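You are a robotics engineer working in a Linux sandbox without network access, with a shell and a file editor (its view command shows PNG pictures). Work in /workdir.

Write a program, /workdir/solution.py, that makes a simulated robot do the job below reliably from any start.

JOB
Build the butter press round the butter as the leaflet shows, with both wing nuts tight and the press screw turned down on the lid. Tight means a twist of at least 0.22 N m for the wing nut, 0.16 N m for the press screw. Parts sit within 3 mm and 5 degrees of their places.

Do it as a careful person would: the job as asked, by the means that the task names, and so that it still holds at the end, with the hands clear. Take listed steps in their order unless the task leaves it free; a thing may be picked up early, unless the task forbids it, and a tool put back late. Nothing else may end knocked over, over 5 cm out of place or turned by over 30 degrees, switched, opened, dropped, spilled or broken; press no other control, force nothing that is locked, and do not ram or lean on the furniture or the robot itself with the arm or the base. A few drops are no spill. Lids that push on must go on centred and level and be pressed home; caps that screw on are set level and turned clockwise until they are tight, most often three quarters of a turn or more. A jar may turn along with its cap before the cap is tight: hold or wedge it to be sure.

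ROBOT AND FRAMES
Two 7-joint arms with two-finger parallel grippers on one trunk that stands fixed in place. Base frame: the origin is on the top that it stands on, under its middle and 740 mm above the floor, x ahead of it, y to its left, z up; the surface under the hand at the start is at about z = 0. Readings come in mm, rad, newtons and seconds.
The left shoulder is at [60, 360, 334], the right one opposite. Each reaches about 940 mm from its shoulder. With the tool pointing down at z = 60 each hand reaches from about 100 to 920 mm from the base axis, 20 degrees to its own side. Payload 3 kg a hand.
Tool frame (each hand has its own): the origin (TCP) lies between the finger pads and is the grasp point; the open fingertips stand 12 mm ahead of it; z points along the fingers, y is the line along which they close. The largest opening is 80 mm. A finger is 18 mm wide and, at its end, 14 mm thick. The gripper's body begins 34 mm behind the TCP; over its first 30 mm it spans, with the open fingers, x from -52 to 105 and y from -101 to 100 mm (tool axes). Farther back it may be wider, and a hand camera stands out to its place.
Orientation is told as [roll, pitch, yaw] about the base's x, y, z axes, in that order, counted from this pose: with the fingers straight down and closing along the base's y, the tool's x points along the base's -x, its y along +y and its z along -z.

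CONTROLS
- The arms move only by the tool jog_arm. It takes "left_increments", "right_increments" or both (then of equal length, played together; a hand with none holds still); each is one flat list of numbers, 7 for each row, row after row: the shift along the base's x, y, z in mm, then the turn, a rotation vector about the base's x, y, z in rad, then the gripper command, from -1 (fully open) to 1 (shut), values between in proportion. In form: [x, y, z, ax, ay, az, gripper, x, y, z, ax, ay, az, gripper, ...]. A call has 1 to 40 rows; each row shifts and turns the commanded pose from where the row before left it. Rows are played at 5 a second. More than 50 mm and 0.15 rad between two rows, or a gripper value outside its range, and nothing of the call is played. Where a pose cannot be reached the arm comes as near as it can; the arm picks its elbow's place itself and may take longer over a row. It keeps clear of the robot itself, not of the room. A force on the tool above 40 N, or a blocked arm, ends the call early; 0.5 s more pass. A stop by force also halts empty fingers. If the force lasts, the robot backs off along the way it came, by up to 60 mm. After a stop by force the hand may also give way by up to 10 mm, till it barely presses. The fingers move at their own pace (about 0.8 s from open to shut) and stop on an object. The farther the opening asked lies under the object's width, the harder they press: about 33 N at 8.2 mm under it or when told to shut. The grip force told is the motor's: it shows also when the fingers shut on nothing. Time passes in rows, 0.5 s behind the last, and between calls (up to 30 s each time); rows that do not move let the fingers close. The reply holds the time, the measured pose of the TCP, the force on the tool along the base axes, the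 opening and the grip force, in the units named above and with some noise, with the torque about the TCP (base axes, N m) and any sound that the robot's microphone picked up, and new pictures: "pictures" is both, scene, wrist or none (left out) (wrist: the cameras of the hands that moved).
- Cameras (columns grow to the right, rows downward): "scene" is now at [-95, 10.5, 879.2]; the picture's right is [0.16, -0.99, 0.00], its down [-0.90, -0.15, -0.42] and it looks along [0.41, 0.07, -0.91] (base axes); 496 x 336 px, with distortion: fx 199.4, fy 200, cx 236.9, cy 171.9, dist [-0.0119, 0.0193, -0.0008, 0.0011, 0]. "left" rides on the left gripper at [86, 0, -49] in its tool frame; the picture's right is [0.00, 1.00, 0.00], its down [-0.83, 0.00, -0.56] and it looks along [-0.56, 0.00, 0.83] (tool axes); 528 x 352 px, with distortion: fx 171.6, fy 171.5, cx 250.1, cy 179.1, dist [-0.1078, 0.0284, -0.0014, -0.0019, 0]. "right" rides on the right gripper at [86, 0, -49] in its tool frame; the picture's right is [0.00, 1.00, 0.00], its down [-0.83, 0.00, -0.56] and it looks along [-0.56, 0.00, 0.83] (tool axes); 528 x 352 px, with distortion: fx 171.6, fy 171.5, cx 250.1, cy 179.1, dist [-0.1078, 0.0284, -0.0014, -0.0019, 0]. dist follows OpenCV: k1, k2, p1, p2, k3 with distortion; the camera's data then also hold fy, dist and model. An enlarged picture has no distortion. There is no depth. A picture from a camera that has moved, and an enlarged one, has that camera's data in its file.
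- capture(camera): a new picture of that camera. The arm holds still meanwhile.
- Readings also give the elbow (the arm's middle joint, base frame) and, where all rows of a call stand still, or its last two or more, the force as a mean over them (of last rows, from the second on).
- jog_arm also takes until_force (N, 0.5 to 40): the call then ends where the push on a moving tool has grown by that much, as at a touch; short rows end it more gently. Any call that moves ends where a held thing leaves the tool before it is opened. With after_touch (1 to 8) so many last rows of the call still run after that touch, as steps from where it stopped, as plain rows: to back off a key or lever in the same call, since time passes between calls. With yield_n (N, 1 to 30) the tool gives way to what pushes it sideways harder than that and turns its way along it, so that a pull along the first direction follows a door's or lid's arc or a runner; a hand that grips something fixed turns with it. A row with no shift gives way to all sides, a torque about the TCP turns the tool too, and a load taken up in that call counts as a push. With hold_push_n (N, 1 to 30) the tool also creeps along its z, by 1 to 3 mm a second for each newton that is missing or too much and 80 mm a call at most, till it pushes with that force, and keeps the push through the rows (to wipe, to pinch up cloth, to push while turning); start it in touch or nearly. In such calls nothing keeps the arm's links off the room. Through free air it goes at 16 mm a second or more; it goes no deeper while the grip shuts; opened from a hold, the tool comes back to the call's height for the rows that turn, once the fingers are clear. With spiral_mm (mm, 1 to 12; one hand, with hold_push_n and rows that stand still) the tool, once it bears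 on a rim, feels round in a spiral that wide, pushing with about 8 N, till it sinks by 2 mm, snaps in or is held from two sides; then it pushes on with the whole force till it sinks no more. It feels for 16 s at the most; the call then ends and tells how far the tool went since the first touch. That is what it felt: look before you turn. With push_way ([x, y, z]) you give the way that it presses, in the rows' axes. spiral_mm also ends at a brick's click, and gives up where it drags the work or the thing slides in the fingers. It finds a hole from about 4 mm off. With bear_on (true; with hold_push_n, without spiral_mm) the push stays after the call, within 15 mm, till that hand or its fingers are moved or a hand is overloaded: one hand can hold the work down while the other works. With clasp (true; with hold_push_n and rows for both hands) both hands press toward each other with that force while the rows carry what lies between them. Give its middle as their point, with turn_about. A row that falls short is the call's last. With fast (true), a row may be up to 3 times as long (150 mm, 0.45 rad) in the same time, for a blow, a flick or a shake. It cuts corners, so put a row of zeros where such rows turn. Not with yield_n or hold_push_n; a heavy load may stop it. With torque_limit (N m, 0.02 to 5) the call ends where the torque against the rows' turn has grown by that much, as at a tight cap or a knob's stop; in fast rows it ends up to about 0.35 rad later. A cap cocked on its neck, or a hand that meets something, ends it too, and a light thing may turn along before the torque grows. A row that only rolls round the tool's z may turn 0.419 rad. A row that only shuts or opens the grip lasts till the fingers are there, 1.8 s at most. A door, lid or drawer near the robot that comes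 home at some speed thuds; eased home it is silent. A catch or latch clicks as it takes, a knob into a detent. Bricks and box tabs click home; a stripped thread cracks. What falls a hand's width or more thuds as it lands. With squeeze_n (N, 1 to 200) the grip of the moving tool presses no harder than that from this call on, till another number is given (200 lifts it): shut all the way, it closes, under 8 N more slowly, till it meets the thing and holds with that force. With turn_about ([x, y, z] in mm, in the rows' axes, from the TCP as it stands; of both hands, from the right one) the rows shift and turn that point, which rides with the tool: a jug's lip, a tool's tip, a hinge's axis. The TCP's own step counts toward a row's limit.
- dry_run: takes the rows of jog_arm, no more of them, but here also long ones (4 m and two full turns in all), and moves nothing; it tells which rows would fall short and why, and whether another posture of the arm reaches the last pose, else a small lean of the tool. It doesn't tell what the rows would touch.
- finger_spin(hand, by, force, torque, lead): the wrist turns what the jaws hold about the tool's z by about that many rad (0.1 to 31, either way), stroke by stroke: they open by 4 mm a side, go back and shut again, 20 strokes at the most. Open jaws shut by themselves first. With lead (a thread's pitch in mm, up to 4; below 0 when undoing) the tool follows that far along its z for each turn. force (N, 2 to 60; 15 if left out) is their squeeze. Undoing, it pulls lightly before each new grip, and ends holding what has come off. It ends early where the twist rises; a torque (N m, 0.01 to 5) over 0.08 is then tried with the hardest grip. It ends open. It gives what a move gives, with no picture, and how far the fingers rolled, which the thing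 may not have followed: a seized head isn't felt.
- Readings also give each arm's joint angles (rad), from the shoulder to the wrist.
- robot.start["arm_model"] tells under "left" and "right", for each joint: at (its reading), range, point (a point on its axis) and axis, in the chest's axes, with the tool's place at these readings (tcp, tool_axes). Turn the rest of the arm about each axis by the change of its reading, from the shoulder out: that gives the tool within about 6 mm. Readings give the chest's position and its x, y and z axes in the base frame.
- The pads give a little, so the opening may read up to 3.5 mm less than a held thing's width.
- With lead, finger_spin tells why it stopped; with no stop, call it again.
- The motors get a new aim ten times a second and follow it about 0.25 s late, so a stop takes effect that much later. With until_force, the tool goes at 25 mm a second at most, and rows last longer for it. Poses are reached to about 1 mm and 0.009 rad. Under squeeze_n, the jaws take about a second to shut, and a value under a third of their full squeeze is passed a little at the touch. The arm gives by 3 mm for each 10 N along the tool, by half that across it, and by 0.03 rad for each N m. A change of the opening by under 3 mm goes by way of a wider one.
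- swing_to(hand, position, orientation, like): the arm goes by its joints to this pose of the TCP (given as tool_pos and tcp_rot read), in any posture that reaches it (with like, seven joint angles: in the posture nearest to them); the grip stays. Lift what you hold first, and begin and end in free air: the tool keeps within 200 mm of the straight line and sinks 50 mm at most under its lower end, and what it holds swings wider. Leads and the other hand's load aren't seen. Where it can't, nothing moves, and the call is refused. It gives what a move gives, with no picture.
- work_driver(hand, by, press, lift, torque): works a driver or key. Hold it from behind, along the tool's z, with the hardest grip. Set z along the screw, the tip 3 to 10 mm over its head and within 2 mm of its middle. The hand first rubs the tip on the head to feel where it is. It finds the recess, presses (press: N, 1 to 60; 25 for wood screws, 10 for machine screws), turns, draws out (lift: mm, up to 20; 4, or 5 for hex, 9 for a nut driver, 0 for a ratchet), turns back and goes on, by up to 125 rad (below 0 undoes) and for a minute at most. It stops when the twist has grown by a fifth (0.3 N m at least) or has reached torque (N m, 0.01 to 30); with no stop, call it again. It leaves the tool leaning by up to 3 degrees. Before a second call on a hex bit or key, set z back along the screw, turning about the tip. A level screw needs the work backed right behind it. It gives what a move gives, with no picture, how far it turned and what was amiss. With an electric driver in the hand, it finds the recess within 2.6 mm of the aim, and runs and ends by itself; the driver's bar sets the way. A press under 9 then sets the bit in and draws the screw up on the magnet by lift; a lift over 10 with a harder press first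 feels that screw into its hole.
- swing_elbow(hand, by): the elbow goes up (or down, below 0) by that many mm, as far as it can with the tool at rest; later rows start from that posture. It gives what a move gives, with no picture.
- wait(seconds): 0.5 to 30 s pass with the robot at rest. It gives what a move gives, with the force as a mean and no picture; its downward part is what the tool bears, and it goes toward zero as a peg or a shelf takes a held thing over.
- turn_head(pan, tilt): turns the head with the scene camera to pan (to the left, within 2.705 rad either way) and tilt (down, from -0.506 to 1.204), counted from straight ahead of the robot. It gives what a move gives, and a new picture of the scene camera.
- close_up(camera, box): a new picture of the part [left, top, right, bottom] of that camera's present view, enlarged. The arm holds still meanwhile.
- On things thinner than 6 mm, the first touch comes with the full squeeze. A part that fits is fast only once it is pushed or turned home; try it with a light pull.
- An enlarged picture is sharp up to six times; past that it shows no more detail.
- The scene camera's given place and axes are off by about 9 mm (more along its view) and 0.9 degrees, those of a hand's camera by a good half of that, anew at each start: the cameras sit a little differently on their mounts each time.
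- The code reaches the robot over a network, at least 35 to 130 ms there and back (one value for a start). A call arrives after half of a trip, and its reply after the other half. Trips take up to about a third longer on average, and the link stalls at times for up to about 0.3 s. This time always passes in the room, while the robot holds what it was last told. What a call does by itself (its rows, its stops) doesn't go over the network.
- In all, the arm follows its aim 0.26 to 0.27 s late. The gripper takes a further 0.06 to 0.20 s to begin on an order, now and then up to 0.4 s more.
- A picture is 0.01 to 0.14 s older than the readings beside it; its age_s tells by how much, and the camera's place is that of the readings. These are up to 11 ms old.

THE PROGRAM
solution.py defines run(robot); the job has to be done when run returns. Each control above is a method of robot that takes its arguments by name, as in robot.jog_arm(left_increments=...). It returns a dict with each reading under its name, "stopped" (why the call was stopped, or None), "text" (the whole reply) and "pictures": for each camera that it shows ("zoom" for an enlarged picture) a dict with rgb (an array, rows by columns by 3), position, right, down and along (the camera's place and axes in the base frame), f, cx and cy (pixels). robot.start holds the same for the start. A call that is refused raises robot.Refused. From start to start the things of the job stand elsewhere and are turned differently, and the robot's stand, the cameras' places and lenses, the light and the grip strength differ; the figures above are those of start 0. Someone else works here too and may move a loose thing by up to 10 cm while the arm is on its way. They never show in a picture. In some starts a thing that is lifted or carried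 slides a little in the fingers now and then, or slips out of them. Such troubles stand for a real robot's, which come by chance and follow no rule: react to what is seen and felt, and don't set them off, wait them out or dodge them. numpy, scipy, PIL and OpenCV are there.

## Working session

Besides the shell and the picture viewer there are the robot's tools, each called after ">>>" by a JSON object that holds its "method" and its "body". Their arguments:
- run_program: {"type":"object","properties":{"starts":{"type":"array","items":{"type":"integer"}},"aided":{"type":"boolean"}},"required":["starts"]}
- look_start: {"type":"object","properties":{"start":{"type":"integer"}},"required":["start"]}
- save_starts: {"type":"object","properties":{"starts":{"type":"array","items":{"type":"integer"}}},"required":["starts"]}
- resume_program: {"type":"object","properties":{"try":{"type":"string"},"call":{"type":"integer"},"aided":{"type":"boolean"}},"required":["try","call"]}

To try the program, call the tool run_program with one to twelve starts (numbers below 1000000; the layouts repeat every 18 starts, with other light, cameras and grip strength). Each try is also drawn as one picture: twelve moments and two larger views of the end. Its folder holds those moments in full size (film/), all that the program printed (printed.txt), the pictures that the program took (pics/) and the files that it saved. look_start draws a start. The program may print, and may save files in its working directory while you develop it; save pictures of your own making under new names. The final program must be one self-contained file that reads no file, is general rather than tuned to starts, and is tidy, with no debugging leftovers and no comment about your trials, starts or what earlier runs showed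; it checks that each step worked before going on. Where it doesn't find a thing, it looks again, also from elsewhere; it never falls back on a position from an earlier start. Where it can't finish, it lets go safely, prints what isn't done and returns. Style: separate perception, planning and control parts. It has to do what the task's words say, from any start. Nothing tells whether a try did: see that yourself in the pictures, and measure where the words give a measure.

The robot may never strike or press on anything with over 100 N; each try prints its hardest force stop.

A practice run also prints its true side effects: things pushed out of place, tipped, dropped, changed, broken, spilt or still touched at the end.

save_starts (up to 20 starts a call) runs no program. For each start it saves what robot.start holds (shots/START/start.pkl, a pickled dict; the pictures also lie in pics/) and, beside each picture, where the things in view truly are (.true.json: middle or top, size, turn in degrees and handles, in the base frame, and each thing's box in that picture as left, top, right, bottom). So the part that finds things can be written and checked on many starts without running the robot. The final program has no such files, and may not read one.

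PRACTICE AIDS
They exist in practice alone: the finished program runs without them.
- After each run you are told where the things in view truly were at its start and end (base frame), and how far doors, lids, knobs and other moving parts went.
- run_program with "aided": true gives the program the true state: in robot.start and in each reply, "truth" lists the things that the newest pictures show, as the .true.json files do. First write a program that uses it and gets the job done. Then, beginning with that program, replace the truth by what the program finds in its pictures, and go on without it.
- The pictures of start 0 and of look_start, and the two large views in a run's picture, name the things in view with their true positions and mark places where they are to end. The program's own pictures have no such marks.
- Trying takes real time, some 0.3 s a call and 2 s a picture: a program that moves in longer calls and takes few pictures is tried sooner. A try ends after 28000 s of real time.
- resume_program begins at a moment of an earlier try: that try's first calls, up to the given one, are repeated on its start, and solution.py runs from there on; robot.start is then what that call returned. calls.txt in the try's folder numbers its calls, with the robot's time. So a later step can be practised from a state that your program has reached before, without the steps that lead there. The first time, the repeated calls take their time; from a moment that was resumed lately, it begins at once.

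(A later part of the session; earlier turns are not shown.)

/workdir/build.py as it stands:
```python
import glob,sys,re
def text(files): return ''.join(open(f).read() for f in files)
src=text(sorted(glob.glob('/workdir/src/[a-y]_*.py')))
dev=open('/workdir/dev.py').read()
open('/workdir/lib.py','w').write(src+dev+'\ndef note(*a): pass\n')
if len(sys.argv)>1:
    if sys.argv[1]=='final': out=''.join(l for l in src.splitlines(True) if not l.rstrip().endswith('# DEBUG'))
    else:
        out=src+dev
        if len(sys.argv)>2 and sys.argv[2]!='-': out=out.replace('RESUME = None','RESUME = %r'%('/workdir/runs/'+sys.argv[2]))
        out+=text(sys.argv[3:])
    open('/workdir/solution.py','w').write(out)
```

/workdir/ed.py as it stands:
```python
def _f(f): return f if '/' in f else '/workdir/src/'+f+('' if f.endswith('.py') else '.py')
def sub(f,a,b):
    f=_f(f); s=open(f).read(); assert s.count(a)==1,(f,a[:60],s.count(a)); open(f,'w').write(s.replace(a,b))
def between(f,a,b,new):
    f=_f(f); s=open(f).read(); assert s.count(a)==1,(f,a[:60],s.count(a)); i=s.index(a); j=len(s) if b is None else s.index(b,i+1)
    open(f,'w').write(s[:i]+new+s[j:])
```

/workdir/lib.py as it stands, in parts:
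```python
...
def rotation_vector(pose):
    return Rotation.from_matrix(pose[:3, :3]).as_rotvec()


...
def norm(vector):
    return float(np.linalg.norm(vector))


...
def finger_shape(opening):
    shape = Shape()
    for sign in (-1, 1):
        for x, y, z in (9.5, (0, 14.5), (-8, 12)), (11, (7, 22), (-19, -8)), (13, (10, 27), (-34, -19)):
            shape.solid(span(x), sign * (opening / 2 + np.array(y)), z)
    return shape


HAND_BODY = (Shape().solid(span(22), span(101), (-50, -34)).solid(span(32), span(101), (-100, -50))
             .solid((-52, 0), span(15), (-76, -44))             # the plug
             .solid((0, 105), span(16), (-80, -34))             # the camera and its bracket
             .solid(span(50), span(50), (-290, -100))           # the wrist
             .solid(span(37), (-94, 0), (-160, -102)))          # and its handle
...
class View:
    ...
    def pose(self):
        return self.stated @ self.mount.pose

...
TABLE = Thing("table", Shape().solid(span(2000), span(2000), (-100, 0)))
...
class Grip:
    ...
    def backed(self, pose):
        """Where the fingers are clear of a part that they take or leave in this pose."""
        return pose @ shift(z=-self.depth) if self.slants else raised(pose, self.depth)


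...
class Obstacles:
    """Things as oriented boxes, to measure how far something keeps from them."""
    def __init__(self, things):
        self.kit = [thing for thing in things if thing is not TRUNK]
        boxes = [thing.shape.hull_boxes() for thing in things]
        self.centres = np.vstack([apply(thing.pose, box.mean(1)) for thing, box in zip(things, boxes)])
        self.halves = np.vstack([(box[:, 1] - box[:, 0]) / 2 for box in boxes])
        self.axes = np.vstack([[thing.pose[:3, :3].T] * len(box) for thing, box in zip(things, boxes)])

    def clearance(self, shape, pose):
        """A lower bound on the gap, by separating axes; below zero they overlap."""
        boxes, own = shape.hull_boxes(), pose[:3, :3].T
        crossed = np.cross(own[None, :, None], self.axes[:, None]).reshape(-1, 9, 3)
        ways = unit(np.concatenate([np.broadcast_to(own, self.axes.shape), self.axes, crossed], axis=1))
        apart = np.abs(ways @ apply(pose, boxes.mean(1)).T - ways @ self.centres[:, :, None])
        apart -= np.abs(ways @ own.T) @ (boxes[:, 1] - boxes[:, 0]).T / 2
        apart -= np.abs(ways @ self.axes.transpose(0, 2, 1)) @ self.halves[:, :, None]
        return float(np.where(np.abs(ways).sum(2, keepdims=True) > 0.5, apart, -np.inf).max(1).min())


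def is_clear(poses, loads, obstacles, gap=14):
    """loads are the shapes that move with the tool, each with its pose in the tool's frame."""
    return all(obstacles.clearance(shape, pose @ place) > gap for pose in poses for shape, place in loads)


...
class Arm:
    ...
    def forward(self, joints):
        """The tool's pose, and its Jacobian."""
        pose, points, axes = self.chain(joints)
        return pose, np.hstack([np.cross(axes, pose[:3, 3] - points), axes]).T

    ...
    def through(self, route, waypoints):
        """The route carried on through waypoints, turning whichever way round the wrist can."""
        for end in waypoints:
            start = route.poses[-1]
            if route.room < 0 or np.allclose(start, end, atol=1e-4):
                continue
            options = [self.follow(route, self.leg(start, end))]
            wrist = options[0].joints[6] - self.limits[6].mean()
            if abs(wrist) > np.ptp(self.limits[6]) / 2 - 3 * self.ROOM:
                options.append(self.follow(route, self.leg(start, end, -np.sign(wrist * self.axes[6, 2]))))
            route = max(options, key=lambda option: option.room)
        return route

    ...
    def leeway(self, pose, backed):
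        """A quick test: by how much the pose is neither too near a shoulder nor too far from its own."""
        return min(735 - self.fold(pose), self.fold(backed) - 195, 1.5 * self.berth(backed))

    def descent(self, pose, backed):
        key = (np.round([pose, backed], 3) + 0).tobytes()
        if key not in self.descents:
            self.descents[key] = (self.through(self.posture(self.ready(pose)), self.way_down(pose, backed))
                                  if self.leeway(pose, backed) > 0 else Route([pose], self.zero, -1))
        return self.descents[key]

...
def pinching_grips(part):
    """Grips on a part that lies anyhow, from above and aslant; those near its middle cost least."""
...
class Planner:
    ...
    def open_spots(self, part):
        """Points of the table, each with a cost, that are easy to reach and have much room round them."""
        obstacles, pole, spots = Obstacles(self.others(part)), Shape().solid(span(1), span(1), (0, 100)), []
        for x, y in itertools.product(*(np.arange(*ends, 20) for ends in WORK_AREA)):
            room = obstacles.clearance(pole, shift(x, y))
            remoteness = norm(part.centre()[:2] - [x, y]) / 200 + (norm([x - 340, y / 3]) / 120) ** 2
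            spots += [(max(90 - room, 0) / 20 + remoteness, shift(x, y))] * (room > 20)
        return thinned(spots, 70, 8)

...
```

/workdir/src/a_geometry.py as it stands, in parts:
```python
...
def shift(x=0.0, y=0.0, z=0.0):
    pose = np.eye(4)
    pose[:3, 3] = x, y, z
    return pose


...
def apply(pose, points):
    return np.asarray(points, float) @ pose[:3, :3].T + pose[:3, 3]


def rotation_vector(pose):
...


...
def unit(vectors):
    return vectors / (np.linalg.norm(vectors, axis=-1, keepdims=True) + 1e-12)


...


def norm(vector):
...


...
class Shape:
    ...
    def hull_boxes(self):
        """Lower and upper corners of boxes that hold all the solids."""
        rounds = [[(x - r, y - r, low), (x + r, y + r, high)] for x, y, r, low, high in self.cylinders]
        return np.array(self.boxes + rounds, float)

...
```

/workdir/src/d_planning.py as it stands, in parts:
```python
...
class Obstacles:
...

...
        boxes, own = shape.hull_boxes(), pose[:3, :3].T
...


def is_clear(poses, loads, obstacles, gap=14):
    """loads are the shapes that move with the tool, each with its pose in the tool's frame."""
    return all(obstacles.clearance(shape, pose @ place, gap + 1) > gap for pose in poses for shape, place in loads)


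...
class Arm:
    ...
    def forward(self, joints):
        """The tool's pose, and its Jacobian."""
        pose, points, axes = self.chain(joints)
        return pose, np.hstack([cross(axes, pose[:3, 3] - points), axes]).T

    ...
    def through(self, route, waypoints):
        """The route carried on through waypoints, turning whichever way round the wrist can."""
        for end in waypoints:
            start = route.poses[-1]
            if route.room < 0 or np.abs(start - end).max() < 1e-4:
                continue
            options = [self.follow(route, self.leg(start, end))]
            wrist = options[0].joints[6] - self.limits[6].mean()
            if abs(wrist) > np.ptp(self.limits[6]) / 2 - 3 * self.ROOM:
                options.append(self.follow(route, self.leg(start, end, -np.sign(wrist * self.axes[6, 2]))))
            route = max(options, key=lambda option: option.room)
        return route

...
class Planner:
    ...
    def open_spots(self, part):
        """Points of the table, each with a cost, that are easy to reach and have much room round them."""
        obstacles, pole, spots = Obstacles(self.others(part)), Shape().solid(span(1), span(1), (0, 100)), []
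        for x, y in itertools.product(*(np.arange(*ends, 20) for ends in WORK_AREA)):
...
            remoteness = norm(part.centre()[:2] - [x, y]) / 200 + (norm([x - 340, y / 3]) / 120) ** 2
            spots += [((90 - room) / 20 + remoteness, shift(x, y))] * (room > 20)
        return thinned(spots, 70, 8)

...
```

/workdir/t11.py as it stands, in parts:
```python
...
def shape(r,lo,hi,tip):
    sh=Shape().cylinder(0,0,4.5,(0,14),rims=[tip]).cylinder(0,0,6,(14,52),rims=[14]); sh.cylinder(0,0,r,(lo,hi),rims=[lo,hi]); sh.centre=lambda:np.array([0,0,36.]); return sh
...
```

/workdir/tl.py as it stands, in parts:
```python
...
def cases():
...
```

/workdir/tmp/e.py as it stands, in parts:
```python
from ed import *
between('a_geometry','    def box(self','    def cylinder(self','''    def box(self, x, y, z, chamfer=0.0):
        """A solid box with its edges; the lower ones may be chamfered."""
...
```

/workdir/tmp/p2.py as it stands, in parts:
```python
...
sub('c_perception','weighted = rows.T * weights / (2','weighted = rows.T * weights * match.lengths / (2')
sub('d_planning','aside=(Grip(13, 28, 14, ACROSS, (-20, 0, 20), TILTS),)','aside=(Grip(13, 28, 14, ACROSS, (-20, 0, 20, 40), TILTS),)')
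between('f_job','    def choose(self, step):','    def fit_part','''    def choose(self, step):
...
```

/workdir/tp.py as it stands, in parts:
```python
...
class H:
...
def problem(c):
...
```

```bash
cd /workdir; python - <<'E'
from ed import *
sub('a_geometry',"    return Rotation.from_matrix(pose[:3, :3]).as_rotvec()\n","""    rotation = pose[:3, :3]
    axis = (rotation - rotation.T)[[2, 0, 1], [1, 2, 0]]
    angle = np.arctan2(norm(axis), rotation.trace() - 1)
    return Rotation.from_matrix(rotation).as_rotvec() if angle > 3 else axis * angle / (norm(axis) + 1e-15)
""")
sub('a_geometry',"    return float(np.linalg.norm(vector))\n","    return float(np.dot(vector, vector)) ** 0.5\n")
sub('a_geometry',"def norm(vector):",'''def cross(first, second):
    return first[..., [1, 2, 0]] * second[..., [2, 0, 1]] - first[..., [2, 0, 1]] * second[..., [1, 2, 0]]


def norm(vector):''')
between('d_planning','    def clearance(self, shape, pose):','def is_clear','''    def clearance(self, shape, pose, enough=30.0):
        """A lower bound on the gap, by separating axes, up to what is enough; below zero they overlap."""
        boxes, own = shape.hull_boxes(), pose[:3, :3].T
        middles, halves = apply(pose, boxes.sum(1) / 2), (boxes[:, 1] - boxes[:, 0]) / 2
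        apart = np.abs(middles - self.centres[:, None]) - halves @ np.abs(own) - self.extents[:, None]
        near = (apart < enough).all(2).any(1)
        if not near.any():
            return enough
        axes = self.axes[near]
        crossed = cross(own[None, :, None], axes[:, None]).reshape(-1, 9, 3)
        ways = unit(np.concatenate([np.broadcast_to(own, axes.shape), axes, crossed], axis=1))
        apart = np.abs(ways @ middles.T - ways @ self.centres[near, :, None]) - np.abs(ways @ own.T) @ halves.T
        apart -= np.abs(ways @ axes.transpose(0, 2, 1)) @ self.halves[near, :, None]
        return min(float(np.where(np.abs(ways).sum(2, keepdims=True) > 0.5, apart, -np.inf).max(1).min()), enough)


''')
sub('d_planning',"""zip(things, boxes)])

    def clearance""","""zip(things, boxes)])
        self.extents = (self.halves[:, None] @ np.abs(self.axes))[:, 0]

    def clearance""")
sub('d_planning',"obstacles.clearance(shape, pose @ place) > gap","obstacles.clearance(shape, pose @ place, gap + 1) > gap")
sub('d_planning',"room = obstacles.clearance(pole, shift(x, y))","room = obstacles.clearance(pole, shift(x, y), 90)")
sub('d_planning',"(max(90 - room, 0) / 20 + remoteness","((90 - room) / 20 + remoteness")
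sub('d_planning',"np.hstack([np.cross(axes, pose[:3, 3] - points), axes]).T","np.hstack([cross(axes, pose[:3, 3] - points), axes]).T")
sub('d_planning',"np.allclose(start, end, atol=1e-4)","np.abs(start - end).max() < 1e-4")
E
grep -n "norm(" src/*.py | grep -v "linalg" | cut -c1-150 | head -60
```

```text
src/a_geometry.py:63:    angle = np.arctan2(norm(axis), rotation.trace() - 1)
src/a_geometry.py:64:    return Rotation.from_matrix(rotation).as_rotvec() if angle > 3 else axis * angle / (norm(axis) + 1e-15)
src/a_geometry.py:95:def norm(vector):
src/a_geometry.py:130:        count = int(np.clip(norm(span) / self.SPACING, 3, 24))
src/c_perception.py:86:        self.scale = view.focal / max(norm(thing.centre() - view.eye), 70)      # pixels to a mm
src/c_perception.py:381:        self.maps = [cv2.GaussianBlur(image, (0, 0), width * view.focal / norm(view.eye - point))
src/c_perception.py:456:            rated.append((abs(np.log(len(patch) * plan.CELL ** 2 / usual)) + norm((point - last_seen)[:2]) / 130, point))
src/c_perception.py:458:        if cost < 4.5 and all(norm(point - other) > 45 for other in points):
src/d_planning.py:142:    length = max(norm(way) / row[0], (np.hypot(spin, norm(tip)) + abs(tip[2])) / row[1], 1e-3)
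src/d_planning.py:250:            if norm(error - jacobian @ step) > 3 or np.abs(step).max() > 0.6:
src/d_planning.py:288:            too_far = norm(bent[:3, 3] - poses[-1][:3, 3]) > ROW[0] + 5
src/d_planning.py:454:                        cost = norm(spot - part.centre()) / 30 + back / 6 + abs(tilt)
src/d_planning.py:488:            if self.step.thread and part.pose[2, 2] > 0.98 and norm((part.pose - seat)[:2, 3]) < 2.5:
src/d_planning.py:553:            distance = norm((pose - part.pose)[:2, 3])
src/d_planning.py:589:            remoteness = norm(part.centre()[:2] - [x, y]) / 200 + (norm([x - 340, y / 3]) / 120) ** 2
src/d_planning.py:636:        if len(chosen) < count and all(norm((pose - other) @ [40, 0, 0, 1]) > apart for _, other in chosen):
src/e_control.py:91:            if norm(error[:3]) > 3 or norm(error[3:]) > .02: note('off', error, self.doubt, self.joints)  # DEBUG
src/e_control.py:92:            if norm(error[:3]) > 12 or norm(error[3:]) > 0.1:
src/e_control.py:95:            if norm(error[:3]) > 3.5 or norm(error[3:]) > 0.025:
src/e_control.py:98:            if trust * norm(error[:3]) < 1:
src/e_control.py:145:        if norm(self.pose[:3, 3] - self.rest[:3, 3]) > 20:
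src/e_control.py:154:            if norm(difference(on_line, self.pose)[:3]) < 2:
src/f_job.py:314:        del seats[int(np.argmin([norm((other - seat)[:3, 3]) for other in seats]))]
src/f_job.py:321:        nearest = int(np.argmin([norm(difference(hand.aim, pose) * [1, 1, 0.3, 100, 100, 100]) for pose in way]))
```

```bash
cd /workdir; python build.py; cat > tmp/d5.py <<'E'
from tp import *
for c in cases():
    if c['id'] not in sys.argv[1:]: continue
    part,scene=problem(c); hands=[H(h,st) for h in('left','right')]
    oth=[t for t in scene if t is not part]+[TABLE]; O=Obstacles(oth)
    print(c['name'],c['id'],c['centre'],np.round(100*part.pose[2,:3]),'near',[(t.name,round(Obstacles([t]).clearance(part.shape,part.pose))) for t in oth if Obstacles([t]).clearance(part.shape,part.pose)<29])
    for g in pinching_grips(part):
        import collections; why=collections.Counter(); best=(-99,)
        for cost,gr in g.grasps:
            T=part.pose@gr; b=O.clearance(HAND_BODY,T); f=O.clearance(finger_shape(g.opening),T)
            best=max(best,(round(min(b-2.5,f-.3),1),round(b),round(f)))
            if b<=2.5 or f<.3:
                sh=HAND_BODY if b<=2.5 else finger_shape(g.opening)
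                why[('body:' if b<=2.5 else 'fing:')+min(oth,key=lambda t:Obstacles([t]).clearance(sh,T)).name]+=1
            elif all(h.arm.leeway(T,g.backed(T))<=0 for h in hands): why['leeway']+=1
            elif all(h.arm.descent(T,g.backed(T)).room<0 for h in hands): why['ik']+=1
            else: why['OK']+=1
        print('   w',g.width,len(g.grasps),dict(why),best)
E
./py tmp/d5.py 8:313 13:199 1:188 1:220 3:277 5:299 13:104 9:83 13:232 5:54 9:290 8:157 5:152 8:283
```

```text
clamp 1:188 [71. 10.  7.] [100.   1.  -2.] near [('trunk', -14), ('table', -1)]
   w 7.5 61 {'fing:table': 2, 'body:trunk': 54, 'body:table': 5} (-0.2, 6, 0)
clamp 1:220 [ 280. -191.   16.] [ 82.   1. -57.] near [('lid', -3), ('table', -1)]
   w 7.5 62 {'body:table': 23, 'body:board': 39} (-17.1, -15, -10)
side 13:104 [532. 395.  18.] [  0. -96. -28.] near [('rack', -2), ('table', -1)]
   w 74 164 {'body:table': 15, 'fing:table': 100, 'body:leaflet': 49} (-1.8, 15, -2)
clamp 13:199 [134.  45.  18.] [   1.   -0. -100.] near [('table', -1)]
   w 13.0 50 {'body:table': 3, 'body:board': 5, 'fing:table': 16, 'body:trunk': 26} (-0.9, 30, -1)
lid 13:232 [ 347. -258.   20.] [ -0.  81. -58.] near [('block', 6), ('table', 1)]
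   w 14 166 {'body:table': 51, 'OK': 65, 'ik': 5, 'body:trunk': 24, 'body:nut': 8, 'body:block': 13} (16.4, 19, 24)
screw 3:277 [271. -92.  15.] [95.  0. 33.] near [('board', 3), ('table', 0)]
   w 40.5 29 {'body:board': 24, 'body:table': 2, 'fing:board': 3} (-4.3, 15, -4)
plate 5:54 [356. 242.  22.] [ -1.  54. -84.] near [('board', 1), ('rack', 26), ('table', -1)]
   w 53.0 133 {'body:table': 77, 'body:board': 20, 'body:side': 31, 'body:rack': 5} (-9.3, 1, -9)
end 5:152 [480.  -1.  52.] [ -0. 100.   0.] near [('crossbar', 0), ('table', 20)]
   w 13.0 192 {'body:board': 43, 'body:leaflet': 57, 'OK': 92} (27.5, 30, 30)
   w 64 68 {'body:crossbar': 5, 'body:leaflet': 28, 'OK': 35} (13.7, 16, 30)
screw 5:299 [ 353. -173.   36.] [   1.   -0. -100.] near [('table', 2)]
   w 40.5 2 {'body:table': 1, 'body:block': 1} (-34.9, -32, 4)
   w 40.5 2 {'body:board': 1, 'body:table': 1} (-34.8, -32, 4)
end 8:157 [401. -91.  15.] [-96.  -2.  28.] near [('board', 0), ('block', 27), ('clamp', 1), ('table', 1)]
   w 64 102 {'body:board': 61, 'fing:clamp': 19, 'body:block': 20, 'fing:table': 1, 'OK': 1} (1.0, 3, 2)
   w 64 104 {'body:board': 89, 'body:crossbar': 8, 'body:table': 7} (-12.5, -10, -7)
screw 8:283 [434.  10.  15.] [95.  0. 33.] near [('board', 13), ('table', 0)]
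   w 40.5 29 {'body:table': 3, 'body:board': 26} (-13.8, -11, -7)
butter 8:313 [408. -26.  46.] [-3. 54. 84.] near [('board', 1), ('crossbar', 26), ('table', 16)]
   w 48 258 {'body:board': 236, 'body:table': 4, 'fing:board': 5, 'body:block': 13} (-2.6, 3, -2)
side 9:83 [496. 451.  21.] [  0. -93. -38.] near [('rack', -1), ('table', -1)]
   w 74 164 {'body:table': 15, 'fing:table': 84, 'body:side': 26, 'body:wall': 24, 'body:leaflet': 15} (-3.8, 15, -4)
nut 9:290 [ 264. -272.    9.] [   4. -100.    2.] near [('table', -1)]
   w 41.0 30 {'body:table': 10, 'fing:table': 12, 'OK': 7, 'leeway': 1} (3.7, 30, 4)
```

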